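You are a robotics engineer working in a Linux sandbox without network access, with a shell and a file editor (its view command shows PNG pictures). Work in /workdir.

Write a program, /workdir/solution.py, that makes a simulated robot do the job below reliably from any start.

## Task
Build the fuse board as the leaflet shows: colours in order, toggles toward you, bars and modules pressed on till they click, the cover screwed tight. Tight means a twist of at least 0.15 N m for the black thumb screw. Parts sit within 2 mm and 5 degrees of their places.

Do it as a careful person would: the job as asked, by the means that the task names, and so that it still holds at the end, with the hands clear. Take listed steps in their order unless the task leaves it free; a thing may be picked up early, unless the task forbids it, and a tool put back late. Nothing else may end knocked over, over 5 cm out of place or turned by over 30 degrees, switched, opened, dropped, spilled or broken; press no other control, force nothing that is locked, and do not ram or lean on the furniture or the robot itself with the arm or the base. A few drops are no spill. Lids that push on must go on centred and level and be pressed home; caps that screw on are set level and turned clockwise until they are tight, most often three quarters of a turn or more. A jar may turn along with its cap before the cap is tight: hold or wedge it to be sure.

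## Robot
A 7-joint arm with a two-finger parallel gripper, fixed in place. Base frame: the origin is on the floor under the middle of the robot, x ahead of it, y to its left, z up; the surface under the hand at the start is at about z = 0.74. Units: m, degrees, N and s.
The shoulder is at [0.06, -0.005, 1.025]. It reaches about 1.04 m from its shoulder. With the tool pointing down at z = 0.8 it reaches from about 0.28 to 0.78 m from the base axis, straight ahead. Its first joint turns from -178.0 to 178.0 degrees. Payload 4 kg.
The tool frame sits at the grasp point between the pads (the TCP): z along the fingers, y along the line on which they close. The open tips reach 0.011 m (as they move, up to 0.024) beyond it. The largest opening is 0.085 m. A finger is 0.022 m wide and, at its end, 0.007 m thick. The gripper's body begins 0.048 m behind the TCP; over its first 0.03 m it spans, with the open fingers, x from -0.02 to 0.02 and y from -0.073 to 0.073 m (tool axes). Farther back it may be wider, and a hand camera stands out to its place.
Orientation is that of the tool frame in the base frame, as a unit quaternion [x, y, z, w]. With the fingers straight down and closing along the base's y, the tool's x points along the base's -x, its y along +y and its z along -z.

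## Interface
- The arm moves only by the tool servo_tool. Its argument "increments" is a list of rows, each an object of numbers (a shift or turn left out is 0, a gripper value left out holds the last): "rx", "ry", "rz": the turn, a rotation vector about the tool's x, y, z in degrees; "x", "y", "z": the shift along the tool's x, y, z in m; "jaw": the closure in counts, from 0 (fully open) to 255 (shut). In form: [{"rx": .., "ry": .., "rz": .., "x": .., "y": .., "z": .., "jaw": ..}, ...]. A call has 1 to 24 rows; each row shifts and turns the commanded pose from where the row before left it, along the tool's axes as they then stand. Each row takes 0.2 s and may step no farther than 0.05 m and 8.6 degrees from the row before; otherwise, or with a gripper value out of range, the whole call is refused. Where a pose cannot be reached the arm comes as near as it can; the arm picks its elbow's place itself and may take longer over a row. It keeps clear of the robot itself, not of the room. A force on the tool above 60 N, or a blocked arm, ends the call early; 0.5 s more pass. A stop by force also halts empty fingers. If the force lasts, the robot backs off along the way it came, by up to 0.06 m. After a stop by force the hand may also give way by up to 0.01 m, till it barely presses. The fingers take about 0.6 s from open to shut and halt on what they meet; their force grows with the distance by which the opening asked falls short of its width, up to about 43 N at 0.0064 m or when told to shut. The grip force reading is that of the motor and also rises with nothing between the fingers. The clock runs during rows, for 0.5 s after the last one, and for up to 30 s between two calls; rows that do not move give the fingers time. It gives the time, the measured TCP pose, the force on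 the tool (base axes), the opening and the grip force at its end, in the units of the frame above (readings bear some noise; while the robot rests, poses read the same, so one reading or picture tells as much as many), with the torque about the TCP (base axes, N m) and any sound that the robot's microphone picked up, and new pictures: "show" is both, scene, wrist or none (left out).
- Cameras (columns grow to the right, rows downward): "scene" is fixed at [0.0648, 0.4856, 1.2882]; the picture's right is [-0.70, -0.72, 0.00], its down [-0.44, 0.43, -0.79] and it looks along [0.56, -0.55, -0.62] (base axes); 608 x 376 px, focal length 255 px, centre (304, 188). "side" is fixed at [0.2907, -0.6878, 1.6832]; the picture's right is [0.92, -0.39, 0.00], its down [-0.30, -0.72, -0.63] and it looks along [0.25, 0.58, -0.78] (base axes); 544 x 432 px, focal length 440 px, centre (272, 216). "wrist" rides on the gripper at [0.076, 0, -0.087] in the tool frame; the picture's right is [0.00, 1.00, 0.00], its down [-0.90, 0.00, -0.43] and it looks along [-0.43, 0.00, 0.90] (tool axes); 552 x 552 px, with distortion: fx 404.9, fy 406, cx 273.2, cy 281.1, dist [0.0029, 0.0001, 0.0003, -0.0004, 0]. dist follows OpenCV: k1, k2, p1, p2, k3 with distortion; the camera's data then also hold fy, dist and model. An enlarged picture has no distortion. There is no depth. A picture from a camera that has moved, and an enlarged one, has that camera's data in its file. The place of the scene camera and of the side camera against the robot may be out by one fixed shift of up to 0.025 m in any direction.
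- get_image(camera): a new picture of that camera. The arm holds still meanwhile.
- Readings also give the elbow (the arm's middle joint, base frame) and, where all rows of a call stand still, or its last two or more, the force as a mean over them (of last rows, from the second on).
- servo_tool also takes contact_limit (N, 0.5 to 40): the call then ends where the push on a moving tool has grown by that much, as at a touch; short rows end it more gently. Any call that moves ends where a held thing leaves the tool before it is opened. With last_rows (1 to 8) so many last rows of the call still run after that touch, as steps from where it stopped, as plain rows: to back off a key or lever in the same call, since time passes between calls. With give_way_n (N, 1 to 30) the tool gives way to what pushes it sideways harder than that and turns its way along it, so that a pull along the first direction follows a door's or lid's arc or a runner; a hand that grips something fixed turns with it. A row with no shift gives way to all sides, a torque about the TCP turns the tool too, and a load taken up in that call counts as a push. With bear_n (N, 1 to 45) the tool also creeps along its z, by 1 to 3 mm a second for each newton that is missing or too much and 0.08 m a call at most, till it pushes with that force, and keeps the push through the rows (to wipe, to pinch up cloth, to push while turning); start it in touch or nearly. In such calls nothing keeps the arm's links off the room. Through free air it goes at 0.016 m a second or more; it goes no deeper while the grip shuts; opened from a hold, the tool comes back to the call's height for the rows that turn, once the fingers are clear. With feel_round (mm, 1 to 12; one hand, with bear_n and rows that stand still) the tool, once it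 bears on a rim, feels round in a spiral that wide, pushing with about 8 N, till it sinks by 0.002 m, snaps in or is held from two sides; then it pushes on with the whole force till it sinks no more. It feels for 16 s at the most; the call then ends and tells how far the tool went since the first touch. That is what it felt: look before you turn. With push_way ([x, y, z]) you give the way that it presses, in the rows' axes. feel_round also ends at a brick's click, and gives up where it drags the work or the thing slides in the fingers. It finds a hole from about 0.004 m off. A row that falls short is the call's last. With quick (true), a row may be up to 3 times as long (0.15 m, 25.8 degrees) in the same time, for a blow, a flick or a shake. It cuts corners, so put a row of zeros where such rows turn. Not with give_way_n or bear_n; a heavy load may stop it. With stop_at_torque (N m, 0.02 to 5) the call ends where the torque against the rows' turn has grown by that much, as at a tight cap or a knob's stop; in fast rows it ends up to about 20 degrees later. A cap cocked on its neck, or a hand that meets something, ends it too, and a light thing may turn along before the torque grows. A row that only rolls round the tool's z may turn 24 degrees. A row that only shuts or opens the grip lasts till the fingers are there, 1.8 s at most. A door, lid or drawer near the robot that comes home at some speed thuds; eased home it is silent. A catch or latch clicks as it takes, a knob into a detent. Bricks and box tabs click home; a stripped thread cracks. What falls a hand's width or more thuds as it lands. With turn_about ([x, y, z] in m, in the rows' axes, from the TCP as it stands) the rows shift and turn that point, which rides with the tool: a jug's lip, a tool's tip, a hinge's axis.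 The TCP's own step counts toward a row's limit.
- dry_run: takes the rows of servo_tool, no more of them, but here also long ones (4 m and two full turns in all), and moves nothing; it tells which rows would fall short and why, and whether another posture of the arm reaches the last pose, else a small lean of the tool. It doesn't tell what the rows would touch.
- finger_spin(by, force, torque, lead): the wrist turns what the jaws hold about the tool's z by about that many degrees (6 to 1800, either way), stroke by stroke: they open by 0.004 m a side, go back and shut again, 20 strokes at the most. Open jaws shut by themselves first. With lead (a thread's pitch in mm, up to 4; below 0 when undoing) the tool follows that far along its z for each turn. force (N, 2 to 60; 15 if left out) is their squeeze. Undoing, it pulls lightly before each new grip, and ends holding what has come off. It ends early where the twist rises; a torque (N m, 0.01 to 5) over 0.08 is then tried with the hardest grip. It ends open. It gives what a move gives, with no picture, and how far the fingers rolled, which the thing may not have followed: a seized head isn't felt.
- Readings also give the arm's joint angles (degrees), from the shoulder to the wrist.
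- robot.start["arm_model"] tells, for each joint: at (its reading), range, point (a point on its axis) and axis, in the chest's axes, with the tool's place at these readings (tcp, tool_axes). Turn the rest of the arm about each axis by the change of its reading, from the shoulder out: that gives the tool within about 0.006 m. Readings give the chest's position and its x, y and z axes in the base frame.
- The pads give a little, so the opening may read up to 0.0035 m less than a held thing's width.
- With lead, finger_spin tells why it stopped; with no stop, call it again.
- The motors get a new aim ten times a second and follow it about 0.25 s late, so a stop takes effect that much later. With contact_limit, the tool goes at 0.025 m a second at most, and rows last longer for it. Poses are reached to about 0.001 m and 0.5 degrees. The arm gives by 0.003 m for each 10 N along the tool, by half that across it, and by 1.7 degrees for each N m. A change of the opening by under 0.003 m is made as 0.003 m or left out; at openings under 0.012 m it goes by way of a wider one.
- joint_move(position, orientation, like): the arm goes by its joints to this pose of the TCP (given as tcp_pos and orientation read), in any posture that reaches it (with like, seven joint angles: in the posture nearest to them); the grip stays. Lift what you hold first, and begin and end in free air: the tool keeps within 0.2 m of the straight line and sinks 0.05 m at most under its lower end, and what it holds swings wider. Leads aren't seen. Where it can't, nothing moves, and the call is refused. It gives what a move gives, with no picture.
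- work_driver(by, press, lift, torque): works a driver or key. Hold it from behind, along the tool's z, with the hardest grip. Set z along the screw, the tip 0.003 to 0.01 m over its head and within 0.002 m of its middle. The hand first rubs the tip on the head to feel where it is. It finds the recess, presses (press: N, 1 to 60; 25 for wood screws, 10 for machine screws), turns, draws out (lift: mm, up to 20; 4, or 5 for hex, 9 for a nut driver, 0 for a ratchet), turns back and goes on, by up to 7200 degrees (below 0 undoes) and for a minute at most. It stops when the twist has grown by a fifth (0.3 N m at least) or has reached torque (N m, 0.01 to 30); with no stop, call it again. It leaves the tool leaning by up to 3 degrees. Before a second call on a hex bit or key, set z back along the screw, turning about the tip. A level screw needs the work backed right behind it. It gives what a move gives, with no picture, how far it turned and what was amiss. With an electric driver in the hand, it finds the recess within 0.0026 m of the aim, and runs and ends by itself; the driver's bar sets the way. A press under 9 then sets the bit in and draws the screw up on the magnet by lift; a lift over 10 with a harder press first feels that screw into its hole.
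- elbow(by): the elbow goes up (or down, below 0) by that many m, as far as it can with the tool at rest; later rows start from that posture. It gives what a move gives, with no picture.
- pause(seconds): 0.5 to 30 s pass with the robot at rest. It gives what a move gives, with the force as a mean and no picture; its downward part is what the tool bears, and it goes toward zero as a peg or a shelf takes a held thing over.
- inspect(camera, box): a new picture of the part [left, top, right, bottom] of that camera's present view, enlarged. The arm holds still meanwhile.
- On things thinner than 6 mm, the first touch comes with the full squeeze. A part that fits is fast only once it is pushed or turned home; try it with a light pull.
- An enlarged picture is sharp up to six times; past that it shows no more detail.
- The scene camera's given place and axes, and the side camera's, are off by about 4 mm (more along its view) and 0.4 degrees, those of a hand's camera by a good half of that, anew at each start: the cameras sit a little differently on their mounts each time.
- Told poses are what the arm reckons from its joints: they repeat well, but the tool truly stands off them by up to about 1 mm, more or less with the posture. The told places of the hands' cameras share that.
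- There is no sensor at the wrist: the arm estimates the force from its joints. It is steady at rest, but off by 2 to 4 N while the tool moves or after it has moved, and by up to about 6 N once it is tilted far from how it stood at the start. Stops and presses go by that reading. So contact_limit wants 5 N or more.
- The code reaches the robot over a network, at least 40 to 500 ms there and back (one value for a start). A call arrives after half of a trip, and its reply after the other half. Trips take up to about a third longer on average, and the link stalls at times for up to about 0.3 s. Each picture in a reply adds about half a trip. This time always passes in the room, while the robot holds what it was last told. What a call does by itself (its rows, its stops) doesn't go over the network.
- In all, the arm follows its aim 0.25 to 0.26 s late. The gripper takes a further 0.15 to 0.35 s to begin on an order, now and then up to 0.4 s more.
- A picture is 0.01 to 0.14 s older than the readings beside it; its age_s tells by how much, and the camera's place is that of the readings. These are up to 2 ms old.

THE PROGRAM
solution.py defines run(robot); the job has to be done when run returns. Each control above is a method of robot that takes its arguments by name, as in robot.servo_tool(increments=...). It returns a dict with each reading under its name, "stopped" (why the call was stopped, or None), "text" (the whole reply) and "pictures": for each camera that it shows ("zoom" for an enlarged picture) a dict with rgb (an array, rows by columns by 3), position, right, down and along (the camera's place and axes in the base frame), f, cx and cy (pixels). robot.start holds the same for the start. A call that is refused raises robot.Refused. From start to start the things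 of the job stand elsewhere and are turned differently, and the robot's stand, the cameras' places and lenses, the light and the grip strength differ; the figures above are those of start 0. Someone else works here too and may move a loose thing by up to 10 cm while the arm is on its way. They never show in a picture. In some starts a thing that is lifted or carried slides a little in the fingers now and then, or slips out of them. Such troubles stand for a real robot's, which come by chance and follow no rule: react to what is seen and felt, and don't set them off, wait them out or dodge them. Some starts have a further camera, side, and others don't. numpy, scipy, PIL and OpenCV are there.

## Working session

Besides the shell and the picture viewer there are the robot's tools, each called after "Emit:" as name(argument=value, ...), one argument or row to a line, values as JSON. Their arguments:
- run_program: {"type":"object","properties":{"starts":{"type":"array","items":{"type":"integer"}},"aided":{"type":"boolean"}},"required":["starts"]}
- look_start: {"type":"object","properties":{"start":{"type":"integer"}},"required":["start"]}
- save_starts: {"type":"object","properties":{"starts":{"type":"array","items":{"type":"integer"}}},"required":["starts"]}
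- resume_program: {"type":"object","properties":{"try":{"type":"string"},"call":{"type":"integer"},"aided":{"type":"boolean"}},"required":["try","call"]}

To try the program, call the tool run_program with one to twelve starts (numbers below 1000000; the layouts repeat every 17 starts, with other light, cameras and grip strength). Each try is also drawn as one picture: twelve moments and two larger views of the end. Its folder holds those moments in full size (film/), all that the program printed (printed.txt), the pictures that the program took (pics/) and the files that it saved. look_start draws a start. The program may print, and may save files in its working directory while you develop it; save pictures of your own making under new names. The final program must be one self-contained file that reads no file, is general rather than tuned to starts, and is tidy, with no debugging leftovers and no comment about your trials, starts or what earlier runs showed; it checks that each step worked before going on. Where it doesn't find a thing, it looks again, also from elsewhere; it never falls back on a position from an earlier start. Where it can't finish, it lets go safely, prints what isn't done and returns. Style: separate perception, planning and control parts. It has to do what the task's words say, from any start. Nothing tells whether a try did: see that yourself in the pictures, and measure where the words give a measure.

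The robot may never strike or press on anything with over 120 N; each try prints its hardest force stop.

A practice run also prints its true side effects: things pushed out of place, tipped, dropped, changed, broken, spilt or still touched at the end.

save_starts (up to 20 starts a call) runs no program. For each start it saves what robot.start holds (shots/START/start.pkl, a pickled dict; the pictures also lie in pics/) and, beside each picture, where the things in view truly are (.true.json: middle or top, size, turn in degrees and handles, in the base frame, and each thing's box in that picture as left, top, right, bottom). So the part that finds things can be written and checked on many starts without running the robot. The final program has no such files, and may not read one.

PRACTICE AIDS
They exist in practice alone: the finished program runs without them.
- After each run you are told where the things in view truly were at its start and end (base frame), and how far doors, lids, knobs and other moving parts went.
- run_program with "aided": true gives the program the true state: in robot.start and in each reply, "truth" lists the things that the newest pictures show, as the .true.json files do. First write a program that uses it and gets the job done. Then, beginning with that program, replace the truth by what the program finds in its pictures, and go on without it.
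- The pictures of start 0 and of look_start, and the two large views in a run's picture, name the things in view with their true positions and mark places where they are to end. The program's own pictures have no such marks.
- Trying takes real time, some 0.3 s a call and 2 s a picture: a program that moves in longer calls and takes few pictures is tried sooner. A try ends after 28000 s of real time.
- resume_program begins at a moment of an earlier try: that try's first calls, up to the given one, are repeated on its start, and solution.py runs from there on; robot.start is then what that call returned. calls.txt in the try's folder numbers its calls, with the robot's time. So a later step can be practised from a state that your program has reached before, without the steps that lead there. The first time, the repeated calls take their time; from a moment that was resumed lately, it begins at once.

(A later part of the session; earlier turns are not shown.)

```bash
cd /workdir; wc -l src/*; cat mk.sh; cat dev/hooks.py
```

```text
   300 src/a_geometry.py
   269 src/b_parts.py
   123 src/c_arm.py
   458 src/d_vision.py
   328 src/e_scene.py
   436 src/f_plan.py
   174 src/g_control.py
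   539 src/h_job.py
  2627 total
#!/bin/bash
# dev build: mk.sh [extra files]; final build: mk.sh final
cd /workdir
if [ "$1" = final ]; then cat src/*.py > solution.py; else cat src/*.py dev/hooks.py "$@" > solution.py; fi
python -m pyflakes solution.py 2>/dev/null | grep -v -e redefinition -e "imported but unused" | head; python -m py_compile solution.py


# ---------------------------------------------------------------- dev hooks
import pickle,sys,time,traceback,os,warnings; warnings.simplefilter("ignore")
cv2.setNumThreads(1)
np.set_printoptions(precision=1,suppress=True,linewidth=200)
LOG=open('log.txt','w',buffering=1); DEV=dict(calls=0,ref=None,t=0,npic=0,b=None,sb=0)
KN={'stopped','text','time','tcp_pos','orientation','wrist_force','moment','gripper_width','grip_force','joint angles','elbow','chest position','chest axes','pictures','mean force',"joints allow a turn about the tool's z of",'truth'}
_print=print
def log(*a): _print(*a,file=LOG)
def print(*a):
    log('!!',f"#{DEV['calls']}",*a); DEV['sb']+=1
    if not a[0].startswith('Could'): _print(a[0][:80],DEV['sb']-1,'setbacks')
def six(T): t=twist(T); return np.r_[t[:3]*1000,np.degrees(t[3:])].round(1)
def ypr(T): return None if T is None else np.r_[T[:3,3]*1000,Rotation.from_matrix(T[:3,:3]).as_euler('ZYX',degrees=True)].round(1)
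class Spy:
    def __init__(s,r): s._r=r; s.start=r.start; s.Refused=r.Refused
    def __getattr__(s,n):
        f=getattr(s._r,n)
        def g(**k):
            DEV['calls']+=1
            try: r=f(**k)
            except s.Refused as e: log('   REFUSED',n,e); raise
            DEV['last']=r
            if n=='inspect': DEV['npic']+=1; return r
            DEV['t']=r.get('time')
            if 'tcp_pos' not in r: log('   ',n,r.get('text')); return r
            T=pose(r['tcp_pos'],Rotation.from_quat(r['orientation']).as_matrix()); b=DEV['b']
            e=six(inverse(b.hand.aim)@T) if b else 0
            rel='' if DEV['ref'] is None or b.scene.case.frame is None else 'rel'+str(np.r_[b.scene.case.frame[:3,:3].T@(T-DEV['ref'])[:3,3]*1000].round(1))
            st=(r['stopped'] or ''); st='TOUCH' if 'changed by as much' in st else 'TORQUE' if 'torque grew' in st else st and 'STOP:'+st[:200]
            log(f"   #{DEV['calls']} {r['time']:.0f}s {n[:2]}{len(k.get('increments',[]))}",' '.join(f'{a[:4]}={v}' for a,v in k.items() if a not in('increments','position','orientation','like','push_way')),(T[:3,3]*1000).round(1),f'e{np.linalg.norm(e[:3]):.1f}/{np.linalg.norm(e[3:]):.1f}',rel,'F',np.array(r['wrist_force']),f"w{r['gripper_width']*1000:.1f}",('q'+str(np.round(r['joint angles']).astype(int))) if len(k)<2 or n!='servo_tool' else '',st,{a:v for a,v in r.items() if a not in KN and not a.startswith('stopped in')} or '')
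            return r
        return g
def fs(f): return 'None' if f is None else f'{ypr(f.frame)} sight{f.sight:.1f} agr{f.agreement:.2f} new{f.news:.2f} sup{f.support:.2f} mk{f.marked:.2f}'
def hook(cls,name,before=None,after=None):
    f=getattr(cls,name)
    def g(self,*a,**k):
        if before: before(self,*a,**k)
        r=f(self,*a,**k)
        if after: after(self,r,*a,**k)
        return r
    setattr(cls,name,g)
def state(b): return dict(frames=[t.frame for t in b.scene.things],seats=[None if t.seat is None else b.seats.index(t.seat) for t in b.scene.things],table=b.scene.table.planes,corr=b.camera.correction,gains=b.camera.gains,aim=b.hand.aim,start={k:v for k,v in DEV['start'].items() if k!='pictures'},lens={k:v for k,v in b.camera.lens.items() if k!='rgb'},mount=b.camera.told_mount,doubt=[t.doubt for t in b.scene.things],step=DEV.get('step'))
def dump(b): pickle.dump(state(b),open(f"state{DEV['calls']}.pkl",'wb'))
def keep(b,p,*a,**k):
    os.makedirs('p',exist_ok=True); p.n=DEV['calls']; sc=DEV['b'].scene; h=DEV['b'].hand.hold
    pickle.dump(dict(png=cv2.imencode('.png',p.rgb,[cv2.IMWRITE_PNG_COMPRESSION,1])[1],args=(p.frame,p.focal,p.centre,p.tool,p.opening,p.gains),frames=[t.frame for t in sc.things],table=sc.table.planes,hold=h and (sc.things.index(h.thing),h.frame,h.width)),open(f"p/{p.n}.pkl",'wb'))
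def step(b,name,*a):
    DEV['ref']=None; DEV['step']=DEV.get('step',-1)+1; log(f"== {DEV['step']} {name} call {DEV['calls']} t {DEV['t']} cpu {time.process_time():.0f} pics {DEV['npic']}"); dump(b)
hook(Camera,'snap',None,keep)
hook(Builder,'persist',step)
hook(Worker,'survey',None,lambda b,r,*a,**k:[log('  S',t.kind.name,ypr(t.frame),t.doubt*1000) for t in b.scene.things]+[log('corr',six(b.camera.correction))])
hook(Scene,'refine',None,lambda s,r,t,p:log(' refine',t.kind.name,[getattr(q,"n",0) for q in p],ypr(t.frame),'->',fs(r)))
def _r0(s,*a): DEV['fr']=[t.frame for t in s.things]
hook(Scene,'review',_r0,lambda s,r,p,a:log(' review',[getattr(q,"n",0) for q in p],[(t.kind.name,ypr(t.frame)) for t,f in zip(s.things,DEV['fr']) if f is None or t.frame is None or not np.allclose(f,t.frame)]))
hook(Worker,'pick',lambda b,t,g,*a:(DEV.update(ref=None),log(' pick',t.kind.name,ypr(g.frames[0]),f'w{g.widths[0]*1000:.0f} c{g.costs[0]:.1f} lean{lean(t.frame@g.frames[0]):.0f}')))
hook(Scene,'in_hand',None,lambda s,r,h,p:log(' hold',DEV['calls'],'None' if r is None else f'{six(inverse(p.tool)@r.as_seen_in(p)@inverse(h.frame))} sup{r.support:.2f} agr{r.agreement:.2f}'))
hook(Worker,'put_down',lambda b,f,*a,**k:log(' put_down',ypr(f),f'lean{lean(f@inverse(b.hand.hold.frame)):.0f}'))
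_F=Fit.__init__
def _fi(s,*a,**k): _F(s,*a,**k); DEV['fit2']=DEV.get('fit'); DEV['fit']=(s.sight,s.agreement,s.support)
Fit.__init__=_fi
def lf(k='fit'): return 'sight%.2f agr%.2f sup%.2f'%DEV[k]
def _lu(b,r,seat,place,*a):
    DEV['ref']=r; log(' line_up',f'lean{lean(r):.0f}',lf(),'case',ypr(seat.base.frame)[[0,1,3]],f'doubt{seat.base.doubt*1000:.1f}')
hook(Builder,'line_up',None,_lu)
hook(Thing,'adjust',lambda t,f,a,e:log(' adjust',six(inverse(a)@f@inverse(t.frame)@a)[[0,1,2,5]],f'gain{t.doubt**2/(t.doubt**2+e**2):.2f} err{e*1000:.1f}'))
hook(Worker,'last_look',None,lambda b,r,t:log(' last_look',DEV['calls'],r is not None and (r-t.frame)[:3,3]*1000,lf()))
hook(Scene,'locate',None,lambda s,r,*a:DEV.update(loc=r))
hook(Seat,'holds',None,lambda s,r,p:log(' holds',r,six(inverse(s.place)@s.kind.nearest(p,s.place))))
hook(Builder,'settle',None,lambda b,r,t,s,p:b.scene.in_case(t) and log(' glance',DEV['calls'],r,lf('fit2'),lf()))
hook(Worker,'stretch',lambda *a:log(' stretch'))
hook(Planner,'blocker',None,lambda s,r,*a:log(' blocker',r and r.kind.name))
def restore(robot,path):
    s=pickle.load(open(path,'rb')); robot.start=dict(s['start'],**{k:v for k,v in robot.start.items() if k!='pictures'}); robot.start['pictures']={'wrist':dict(s['lens'],rgb=np.zeros((552,552,3),np.uint8))}
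    DEV['start']=robot.start; b=DEV['b']=Builder(robot); b.camera.correction,b.camera.gains,b.camera.told_mount,b.hand.aim=s['corr'],s['gains'],s['mount'],s['aim']
    b.camera.mounts=[twist(s['mount'])]*15; b.scene.table=Table([(0,0),(0,1),(1,0)]); b.scene.table.planes=s['table']
    for t,f,z in zip(b.scene.things,s['frames'],s['seats']):
        t.frame=f
        if z is not None: t.settle(b.seats[z],inverse(b.scene.case.frame)@f)
    b.scene.case.doubt=s.get('doubt',[0.0009])[0]
    DEV['calls']=int(path.split('state')[-1][:-4]); DEV['step']=s['step']-1; return b
def go_on(robot,path,count=99):
    b=restore(robot,path); k=DEV['step']
    for name,st in b.steps()[k:k+count]:
        if not b.persist(name,st): _print('failed',name); break
main=run
def run(robot):
    robot=Spy(robot); DEV['start']=robot.start
    try: main(robot)
    except Exception: log(traceback.format_exc()); _print(traceback.format_exc()[-200:])
    import resource; log('END calls',DEV['calls'],'t',DEV['t'],'cpu',round(time.process_time()),'pics',DEV['npic'],'MB',resource.getrusage(0).ru_maxrss//1024)
hook(Builder,'__init__',None,lambda b,r,*a:DEV.update(b=b))
```

```bash
cd /workdir; cat src/h_job*
```

```text
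# ======================================================================================
# Control: going, looking and handling
# ======================================================================================

STAND_OFF = 0.035


class Worker:
    """Looks for things, takes them up and sets them down."""

    def __init__(self, robot):
        self.hand, self.arm, self.scene = Hand(robot), Arm(robot.start), Scene()
        self.camera, self.router = Camera(self.hand), Router(self.arm, self.scene)
        self.planner = Planner(self.router)
        self.sweeps = 0

    # ---- going

    def travel(self, goal, opening=None, tolerance=0.0):
        """Goes by a clear way; if the arm falls short, it takes up a fresh posture and tries once more."""
        hand = self.hand
        heavy = bool(hand.hold) and hand.hold.thing.kind is CASE
        if hand.wound_up and not heavy:
            self.stretch(goal)
        for last in (heavy, True):
            corners = self.router.route(hand.aim, goal, max(hand.opening, opening or 0), hand.hold, low=heavy)
            if corners and (hand.follow(corners, opening, 0.5 if heavy else 1.0) or gap(hand.tool, goal)[0] < tolerance):
                return
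            if last or (corners and hand.stopped):
                raise Setback((hand.stopped or "the arm fell short") if corners else "there is no clear way")
            self.stretch(goal)

    def stretch(self, toward):
        """Rises well clear of everything, and brings the arm into its easiest posture there.

        A wound-up wrist may have to get there by way of a pose in which it is nearly straight."""
        self.withdraw()
        bearing, *_, roll = polar(toward)
        rest, straight = unpolar([(bearing, radius, 1.06, 0, slant, np.clip(roll, -1.6, 1.6)) for radius, slant in ((0.42, 0), (0.6, -0.8))])
        self.hand.follow([self.router.via(self.hand.aim, 1.0, 0.55)])
        for tool in (rest, straight, rest):
            if self.hand.jump(tool, self.arm.postures(tool)[0][0]) and tool is rest:
                return
        self.hand.follow([rest])

    def withdraw(self):
        """Rises until the hand, and what it holds, is above all things on the table; the case stays low."""
        hand = self.hand
        rise = CRUISE_Z - laden_boxes(FULL_OPENING, hand.hold).at(hand.aim).lowest()
        if rise > 0 and not (hand.hold and hand.hold.thing.kind is CASE):
            first = raised(hand.aim, min(rise, 0.02))
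            hand.follow([first, self.router.via(first, hand.aim[2, 3] + rise + MM, 1)])
        hand.anchor()

    def overhead(self, bearing, radius, height, slant):
        """The tool pose that has the camera at this place, looking down and outward by the slant."""
        camera = pose(turn(Z, bearing) @ (radius, 0, height) + ARM_AXIS, turn(Z, bearing) @ turn(Y, -slant) @ np.c_[-Y, -X, -Z])
        return camera @ inverse(self.camera.mount)

    # ---- looking

    def sweep_table(self):
        """Pictures of the whole table, taken from other places each time."""
        hand = self.hand
        side = 1 if hand.tool[1, 3] > 0 else -1
        aside, inward = ((0, 0), (11, 0.05), (-11, 0.1))[self.sweeps % 3]
        self.sweeps += 1
        stations = ([(side * bearing + aside, 0.44 - inward / 2, 1.17, 3) for bearing in (45, 22, 0, -22, -45)]
                    + [(side * bearing + aside, 0.69 - inward, 1.15, 150 * inward) for bearing in (-42, -21, 0, 21, 42)]
                    + [(aside, 0.56, 1.17, 26)])
        first = self.overhead(*stations[0])
        hand.jump(first, self.arm.postures(first)[0][0])
        pictures = []
        for station in stations:
            hand.follow([self.overhead(*station)], FULL_OPENING)
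            pictures.append(self.camera.snap())
        return pictures

    def survey(self):
        """Gets to know the camera and the table, and takes stock of what is on it."""
        camera, scene = self.camera, self.scene
        pictures = self.sweep_table()
        camera.gains = colour_gains(pictures)
        self.calibrate()
        pictures = [Picture(p.rgb, p.frame @ camera.correction, p.focal, p.centre, p.tool, p.opening, camera.gains) for p in pictures]
        grid, bare = mat_map(pictures[:-1])
        scene.table = Table(grid[bare][:, :2])
        scene.take_stock(pictures)
        for last in (False, False, True):
            for thing in scene.loose():
                if thing.doubt >= GRAVE_DOUBT and not scene.is_nested(thing):
                    pictures += self.verify(thing)
            if last or not scene.missing(scene.things):
                break
            pictures += self.sweep_table() if self.sweeps < 2 else []
            scene.review(pictures, SEARCH_AREA)

    def verify(self, thing):
        """Takes a closer look at a doubtful find; returns the pictures if they disprove it."""
        pictures = []
        try:
            self.examine(thing, 2, pictures)
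        except Setback:
            self.get_clear()
        return pictures if thing.frame is None else []

    def calibrate(self):
        """Finds the camera's true place from the finger pads."""
        for bearing in (0, 25, -25):
            self.hand.follow(list(unpolar([math.radians(bearing), 0.36, 0.95, 0, 0, 0])), 0.045)
            self.hand.set_opening(0.045)
            correction = camera_correction(self.camera.snap(carry(self.hand.tool, (0, 0, 0.005)), 0.04))
            if correction is not None:
                self.camera.correction = correction
                return

    def look_at(self, thing, count, before=()):
        """Close pictures of a thing from sides that differ, also from those of earlier pictures."""
        pictures = []
        for tool in self.router.viewpoints(thing, self.camera.mount, self.hand.hold, self.hand.aim, count, [p.eye for p in before]):
            self.travel(tool, FULL_OPENING, tolerance=0.03)
            pictures.append(self.camera.snap(thing.middle, thing.shape.radius + 0.018))
        return pictures

    def look_for(self, thing):
        """Looks round where a thing was last seen, and then over the whole table."""
        if thing.last_seen is not None:
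            spot, pictures = Thing(SPOT, pose((*thing.last_seen[:2], TABLE_Z))), []
            thing.last_seen = None
            for reach in (0.14, 0.24):
                pictures += self.look_at(spot, 3, pictures)
                self.scene.review(pictures, around(spot.middle, reach))
                if any(t.kind is thing.kind and t.seat is None for t in self.scene.others()):
                    return
        self.stretch(self.hand.aim)
        self.scene.review(self.sweep_table(), SEARCH_AREA)

    def examine(self, thing, count=2, pictures=None):
        """Finds a thing's pose from close pictures, with more of them if in doubt; returns the pictures."""
        pictures = [] if pictures is None else pictures
        for more in (count, 2):
            pictures += self.look_at(thing, more, pictures)
            fit = self.scene.refine(thing, pictures)
            if fit is not None:
                as_thought = thing.kind.gap(fit.frame, thing.frame)[1] < 15
                thing.frame, thing.doubt = fit.frame, 0.9 * MM
                if plausible(fit, 0.55 if as_thought else 0.7):
                    break
        if fit is None:
            thing.lose()
            raise Setback("it is not where it was")
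        self.scene.touch_up(pictures, thing)
        return pictures

    def check_hold(self, radius=0.0):
        """Finds how the held thing sits in the fingers now; returns the picture."""
        hold = self.hand.hold
        thing, before = hold.thing, hold.frame
        picture = self.camera.snap(thing.middle, max(thing.shape.radius + 0.012, radius))
        fit = self.scene.in_hand(hold, picture)
        if fit is None:
            raise Setback("it does not sit in the fingers as it should")
        thing.frame = fit.as_seen_in(picture)
        hold.frame = inverse(picture.tool) @ thing.frame
        distance, angle = gap(inverse(before), inverse(hold.frame))
        if distance > 3.5 * MM or angle > 6:
            raise Surprise("it slid in the fingers")
        return picture

    # ---- handling

    def last_look(self, thing):
        """From just above a thing: its pose as seen from there, or None if it does not seem to be there."""
        picture = self.camera.snap(thing.middle, thing.shape.radius + 0.012)
        fit = Fit(thing.kind, thing.frame, self.scene.views([picture], thing), UNMOVED, pose(thing.middle), (2.5, 1.5, 0.8, 0.5))
        return None if fit.sight > 0.15 and (fit.support < 0.38 or fit.agreement < 0.3) else fit.as_seen_in(picture)

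    def pick(self, thing, grip):
        """Takes a thing by a grip, and lifts it a little."""
        hand, frame, width = self.hand, grip.frames[0], grip.widths[0]
        opening = self.planner.widest(thing.frame @ frame, width, thing)
        self.travel(backed(thing.frame @ frame, STAND_OFF), opening)
        seen = self.last_look(thing)
        if seen is None:
            before = thing.frame
            self.withdraw()
            self.examine(thing)
            if gap(before, thing.frame, thing.shape.middle)[0] > 2 * MM or thing.kind.gap(before, thing.frame)[1] > 4:
                raise Setback("it has been moved")
            seen = before
            self.travel(backed(seen @ frame, STAND_OFF), opening)
        tool = seen @ frame
        there = self.scoop(tool) if opening - width < 3 * MM else self.reach(tool)
        if there:
            hand.set_opening(max(width - 8 * MM, 0))
        if not there or not -4 * MM < hand.opening - width < 2.5 * MM:
            self.back_off(opening)
            raise Setback("the fingers did not get hold of it")
        between_pads = twist(inverse(hand.tool) @ tool) * (1, 0, 1, 0, 1, 0)
        hand.hold = Hold(thing, untwist(between_pads) @ inverse(frame), width)
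        if thing.kind is CASE:
            hand.line(raised(hand.aim, 0.012), 0.006)
        elif not hand.line(raised(hand.aim, 0.03), 0.005, contact_limit=20):
            self.let_go()
            raise Setback("it is caught on something")

    def reach(self, tool):
        """Brings the open fingers down round a thing; False if something kept them from it."""
        hand = self.hand
        hand.line(backed(tool, 0.026), 0.005, contact_limit=12)
        return hand.steer(tool, tool[:3, 2], 2) or gap(hand.tool, tool)[0] < 2 * MM or hand.steer(tool, tool[:3, 2], 1, 10)

    def scoop(self, tool):
        """Gets the fingers round a thing that barely fits: one finger goes down beside it and pushes it along."""
        hand = self.hand
        pivot = pose((0, FULL_OPENING / 2, tip_reach(FULL_OPENING)))

        def canted(aside, angle):
            return tool @ pose((0, aside, 0)) @ pivot @ turned(X, angle) @ inverse(pivot)

        beside = canted(3 * MM, 10)
        hand.line(backed(beside, 0.025), 0.005)
        if not hand.steer(beside, beside[:3, 2], 2) and gap(hand.tool, beside)[0] > 2.5 * MM:
            return False
        offset = hand.aim @ inverse(beside)
        steps = [(1, 10), (-1, 10), (-2.5, 10), (-3, 8), (-3.5, 6), (-4, 4), (-4.5, 2), (-5, 0)]
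        hand.servo([offset @ canted(aside * MM, angle) for aside, angle in steps], contact_limit=10)
        return gap(hand.tool, tool)[1] < 3.5

    def put_down(self, frame, check=True):
        """Lowers the held thing to a pose until it touches, and lets go."""
        hand, hold = self.hand, self.hand.hold
        height = 0.012 if hold.thing.kind is CASE else 0.03
        self.travel(raised(frame @ inverse(hold.frame), height))
        if check:
            self.check_hold()
        tool = frame @ inverse(hold.frame)
        if hand.line(raised(tool, 4 * MM), 0.004, contact_limit=10):
            hand.lower(0.011, 6, 0.8 * MM)
        if check and hand.tool[2, 3] - tool[2, 3] > 6 * MM:
            self.scene.strays.append(Thing(hold.thing.kind, frame))
            raise Setback("something is in the way")
        self.let_go()

    def let_go(self):
        hand, hold = self.hand, self.hand.hold
        hand.hold = None
        self.back_off(self.planner.widest(hand.tool, hold.width, hold.thing))

    def back_off(self, opening):
        self.hand.set_opening(opening)
        self.hand.line(backed(self.hand.aim, STAND_OFF), 0.01)
        self.hand.anchor()
        self.withdraw()

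    def get_clear(self):
        """After a setback: sets down what is held, and brings the hand into free air."""
        hand = self.hand
        for _ in range(3):
            with contextlib.suppress(Setback):
                self.withdraw()
                if hand.hold:
                    self.put_down(self.planner.any_rest(hand.hold), check=False)
                return
        with contextlib.suppress(Setback):
            if hand.hold:
                hand.lower(hand.hold.thing.boxes.lowest() - TABLE_Z + 5 * MM, 6)
                self.let_go()


# ======================================================================================
# The job
# ======================================================================================

MOST_ATTEMPTS = 12
TIGHT_TORQUE = 0.33
LOW_HOVER = 0.016
# Where to aim, in mm from the seat, after each miss.
NUDGES = ((0, 0), (-1, 0), (0, -1.3), (0, 1.3), (1.3, 0), (0, 0), (-1, -1.5), (-1, 1.5), (-2, 0), (2, 0))


class Builder(Worker):
    """Builds the board, step by step."""

    def __init__(self, robot):
        super().__init__(robot)
        self.seats = leaflet_seats(self.scene.case)
        self.shunned, self.failures = [], collections.Counter()
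        self.in_work = self.from_rest = None
        self.clicks_before = 0

    def steps(self):
        """The leaflet's steps in their order. Each is called until it tells that it is done."""
        fits = [(f"fit the {seat.kind.name}", functools.partial(self.fill, seat)) for seat in self.seats]
        turning = [("stand the case facing the robot", self.square_case)]
        first_module = next(k for k, seat in enumerate(self.seats) if seat.kind in MODULES)
        return turning + fits[:first_module] + turning + fits[first_module:] + [
            ("tighten the thumb screw", functools.partial(self.tighten, seat)) for seat in self.seats if seat.kind is SCREW]

    def build(self):
        """Returns the names of the steps that are not done."""
        steps = [("look the table over", lambda: self.survey() or True)] + self.steps()
        for k, (name, step) in enumerate(steps):
            if not self.persist(name, step):
                return [name for name, _ in steps[k:]]
        return []

    def persist(self, name, step):
        self.shunned, self.in_work, self.clicks_before = [], None, self.hand.clicks
        for _ in range(MOST_ATTEMPTS):
            try:
                if step():
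                    return True
            except Setback as setback:
                print(f"Could not {name} yet: {setback}.")
                self.failures[self.in_work] += 1
                if not isinstance(setback, Surprise) or self.in_work is self.scene.case:
                    self.get_clear()
        self.get_clear()
        return False

    # ---- the case

    def find_case(self):
        case = self.scene.case
        if case.frame is None:
            self.look_for(case)
            if case.frame is None:
                raise Setback("the case is not to be seen")
            self.examine(case, 3)
        return case

    def square_case(self):
        """Carries the case by its rail to where it faces the robot, unless it stands well already."""
        case = self.find_case()
        if self.in_work is None and any(thing.seat for thing in self.scene.parts) and self.planner.case_place() is None:
            return True
        self.examine(case, 3)
        place = self.planner.case_place()
        if place is None or self.failures[case] > 3:
            return True
        self.in_work = case
        grip = self.planner.choose_grip(case, self.planner.hand_costs(place, grips_of(CASE), self.router.obstacles(case)))
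        if grip is None:
            return True
        self.pick(case, grip)
        self.put_down(place)
        return False

    # ---- from the table to the hand

    def spare(self, seat):
        """The loose thing for a seat that lies in the case already, or else promises the least trouble."""
        things = [t for t in self.scene.things if t.kind is seat.kind and t.seat is None]
        astray = [t for t in things if t.frame is None and t.last_seen is not None]
        if astray or all(t.frame is None for t in things):
            self.look_for((astray + things)[0])
        known = [t for t in things if t.frame is not None]
        if not known:
            raise Setback("it is not to be seen")
        return min(known, key=lambda t: (not self.scene.in_case(t), self.failures[t] // 2, t is not self.in_work,
                                         t.frame[2, 2] < 0.95, t.middle[0]))

    def take(self, thing, seat):
        """Picks up a part for a seat, or else moves what keeps the hand from it; True if it holds the part."""
        self.from_rest, from_hand = self.planner.outlook(thing, seat)
        grip = self.planner.choose_grip(thing, from_hand, self.shunned)
        if grip is None:
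            self.set_aside(self.planner.blocker(thing, seat) or thing)
            return False
        self.shunned.append(thing.frame @ grip.frames[0])
        self.pick(thing, grip)
        self.check_hold()
        return True

    def set_aside(self, thing):
        self.examine(thing)
        grip = self.planner.choose_grip(thing, self.planner.rest_costs(thing, grips_of(thing.kind)).min(0), self.shunned)
        if grip is None:
            raise Setback(f"the hand cannot get at the {thing.kind.name}")
        self.shunned.append(thing.frame @ grip.frames[0])
        self.pick(thing, grip)
        self.put_down(self.planner.any_rest(self.hand.hold), check=False)

    # ---- from the hand to the seat

    def fill(self, seat):
        """Brings a part one move nearer to its seat; True once it is home."""
        self.find_case()
        if self.hand.hold is None:
            thing = self.in_work = self.spare(seat)
            if self.settle(thing, seat, self.examine(thing, 3 if thing.kind in (ENTRY, SCREW) else 2)):
                return True
            if not self.take(thing, seat):
                return False
        thing = self.hand.hold.thing
        target, place = self.planner.destination(self.hand.hold, seat, self.from_rest)
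        if target is None:
            self.put_down(place)
            return False
        self.insert(target, place)
        self.let_go()
        thing.frame = target.base.frame @ place
        return target is seat and self.settle(thing, seat, [self.camera.snap(thing.middle, max(thing.shape.radius + 0.02, 0.06))])

    def insert(self, seat, place):
        """Slides the held thing into a seat and presses it till it clicks, with a few tries."""
        hand, base = self.hand, seat.base
        for _ in range(3):
            base.doubt = math.hypot(base.doubt, 0.6 * MM)
            home = self.approach(seat, place)
            if home is not None and self.slide_in(seat, home) and self.press(seat, place):
                return
            self.failures[seat] += 1
            hand.bear(2, 3)
            hand.line(raised(hand.aim, base.frame[2, 3] + place[2, 3] + seat.depth + 0.012 - hand.hold.thing.frame[2, 3]), 0.005)
            hand.anchor()
        self.get_clear()
        self.examine(base, 3)
        raise Setback("it does not go in")

    def approach(self, seat, place):
        """Brings the held thing to the seat's gate; returns the tool pose for home, or None if it is held up.

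        A part of the row passes its neighbour's top with room to spare, and then keeps close to its side."""
        hand = self.hand
        along, across = seat.base.frame[:3, :2].T * MM
        nudge = np.array(NUDGES[self.failures[seat] % len(NUDGES)]) @ (along, across) - 0.5 * along * seat.in_row
        self.travel(raised(seat.base.frame @ place @ inverse(hand.hold.frame), seat.depth + 0.012))
        deep = seat.depth > seat.gate + LOW_HOVER
        home = self.line_up(seat, place, 1.2 * MM if deep else 0.5 * MM)
        if deep:
            hand.line(pose(seat.depth * Z + (2.5 * along + nudge) * seat.in_row) @ home, 0.004, contact_limit=10)
            hand.line(raised(hand.aim, -0.01), 0.004, contact_limit=10)
            if not hand.line(raised(home, seat.gate + LOW_HOVER), 0.004, contact_limit=10):
                if hand.tool[2, 3] - home[2, 3] > seat.depth - 0.01:
                    return None
                hand.line(raised(hand.aim, home[2, 3] + seat.gate + LOW_HOVER - hand.aim[2, 3]), 0.004, contact_limit=12)
            home = self.line_up(seat, place, 0.5 * MM)
        home = pose(nudge) @ home
        hand.steer(raised(home, seat.gate + MM), Z, 4, point=hand.hold.frame[:3, 3])
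        return home

    def line_up(self, seat, place, error):
        """Looks at the held thing and its seat in one picture; returns the tool pose for home."""
        base, picture = seat.base, self.check_hold(0.06)
        fit = self.scene.locate(base, [picture], base.frame @ place)
        if fit.support > 0.3:
            base.adjust(fit.as_seen_in(picture), base.frame @ place, error)
        elif fit.sight > 0.02 and self.failures[base, seat] < 2:
            self.failures[base, seat] += 1
            self.withdraw()
            base.lose()
            raise Surprise(f"the {base.kind.name} is not where it was")
        return base.frame @ place @ inverse(self.hand.hold.frame)

    def slide_in(self, seat, home):
        """Lowers the held thing as far as it goes freely, feeling for the way if need be; True if that is far enough."""
        hand = self.hand
        for limit in (7, 11, 15) if seat.force else (7, 10):
            hand.lower(hand.tool[2, 3] - home[2, 3] + 5 * MM, limit, 0.003)
            if hand.tool[2, 3] - home[2, 3] < seat.catch:
                return True
        if self.failures[seat] and not seat.in_row:
            hand.bear(9, feel_round=3)
            hand.lower(hand.tool[2, 3] - home[2, 3] + 5 * MM, 7, 0.003)
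        return hand.tool[2, 3] - home[2, 3] < seat.catch

    def press(self, seat, place):
        """Presses the held thing home; False if it should have clicked and has not.

        A click draws the part to its very place, which tells where its base is."""
        hand, base = self.hand, seat.base
        for force in (seat.force, seat.force + 12):
            if seat.force and hand.clicks == self.clicks_before:
                hand.bear(force)
        if seat.force and hand.clicks == self.clicks_before:
            return False
        hand.bear(2, 5)
        if seat.force:
            base.adjust(pose((hand.hold.thing.frame - base.frame @ place)[:3, 3]) @ base.frame, base.frame @ place, 0.5 * MM)
        return True

    def settle(self, thing, seat, pictures):
        """Counts a part as fitted if these pictures show it in its seat, and it has clicked where it should."""
        clicked = self.hand.clicks > self.clicks_before
        if not self.scene.in_case(thing) or (seat.force and not clicked):
            return False
        part = Fit(thing.kind, thing.frame, self.scene.views(pictures, thing), FREE / 8)
        seen = inverse(self.scene.locate(seat.base, pictures, seat.frame).frame) @ part.frame
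        home = thing.kind.gap(seen, seat.place)[0] < 8 * MM if seat.force else seat.holds(seen)
        if home and plausible(part, 0.4):
            thing.settle(seat, seen if thing.kind is SCREW else thing.kind.nearest(seat.place, seen))
        return thing.seat is seat

    # ---- the screws

    def tighten(self, seat):
        """Turns a screw that stands in its hole, stroke by stroke, until it is down and holds against the torque."""
        hand = self.hand
        screw = next((thing for thing in self.scene.parts if thing.seat is seat), None)
        if screw is None:
            self.fill(seat)
            return False
        height = float(np.clip(screw.frame[2, 3] - seat.frame[2, 3], 0, seat.catch))
        wide, tight, stiff, span = opened(KNOB_WIDTH, 3.5 * MM), False, False, None
        while not tight and height > -3 * THREAD_PITCH:
            stroke = self.planner.stroke(screw, seat.frame, max(height, 0))
            if stroke is None:
                raise Setback("the fingers have no room to turn it")
            tool, first, last = stroke
            start = tool @ turned(Z, first)
            if span is None or not span[0] <= first <= span[1]:
                self.withdraw()
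                self.travel(raised(start, 0.02), wide)
            else:
                hand.roll(math.degrees(polar(start)[5] - polar(hand.aim)[5]))
            hand.line(start, 0.004)
            span = first, last
            if stiff or height < -THREAD_PITCH:
                tight, stiff = hand.twist_tight(min(last - first, 70), TIGHT_TORQUE), False
            else:
                hand.set_opening(KNOB_WIDTH - 3 * MM)
                stiff = not hand.roll(last - first, stop_at_torque=0.4)
                hand.set_opening(wide)
            height -= THREAD_PITCH * max(polar(hand.tool)[5] - polar(start)[5], 0.3) / (2 * math.pi)
        self.back_off(wide)
        screw.frame = raised(seat.frame, 0 if tight else seat.catch / 2)
        self.examine(screw)
        if not tight or screw.frame[2, 3] - seat.frame[2, 3] > 2 * MM:
            raise Setback("it is not down tight")
        return True


def run(robot):
    undone = Builder(robot).build()
    print("Not done: " + "; ".join(undone) + "." if undone else "The fuse board is built.")
```

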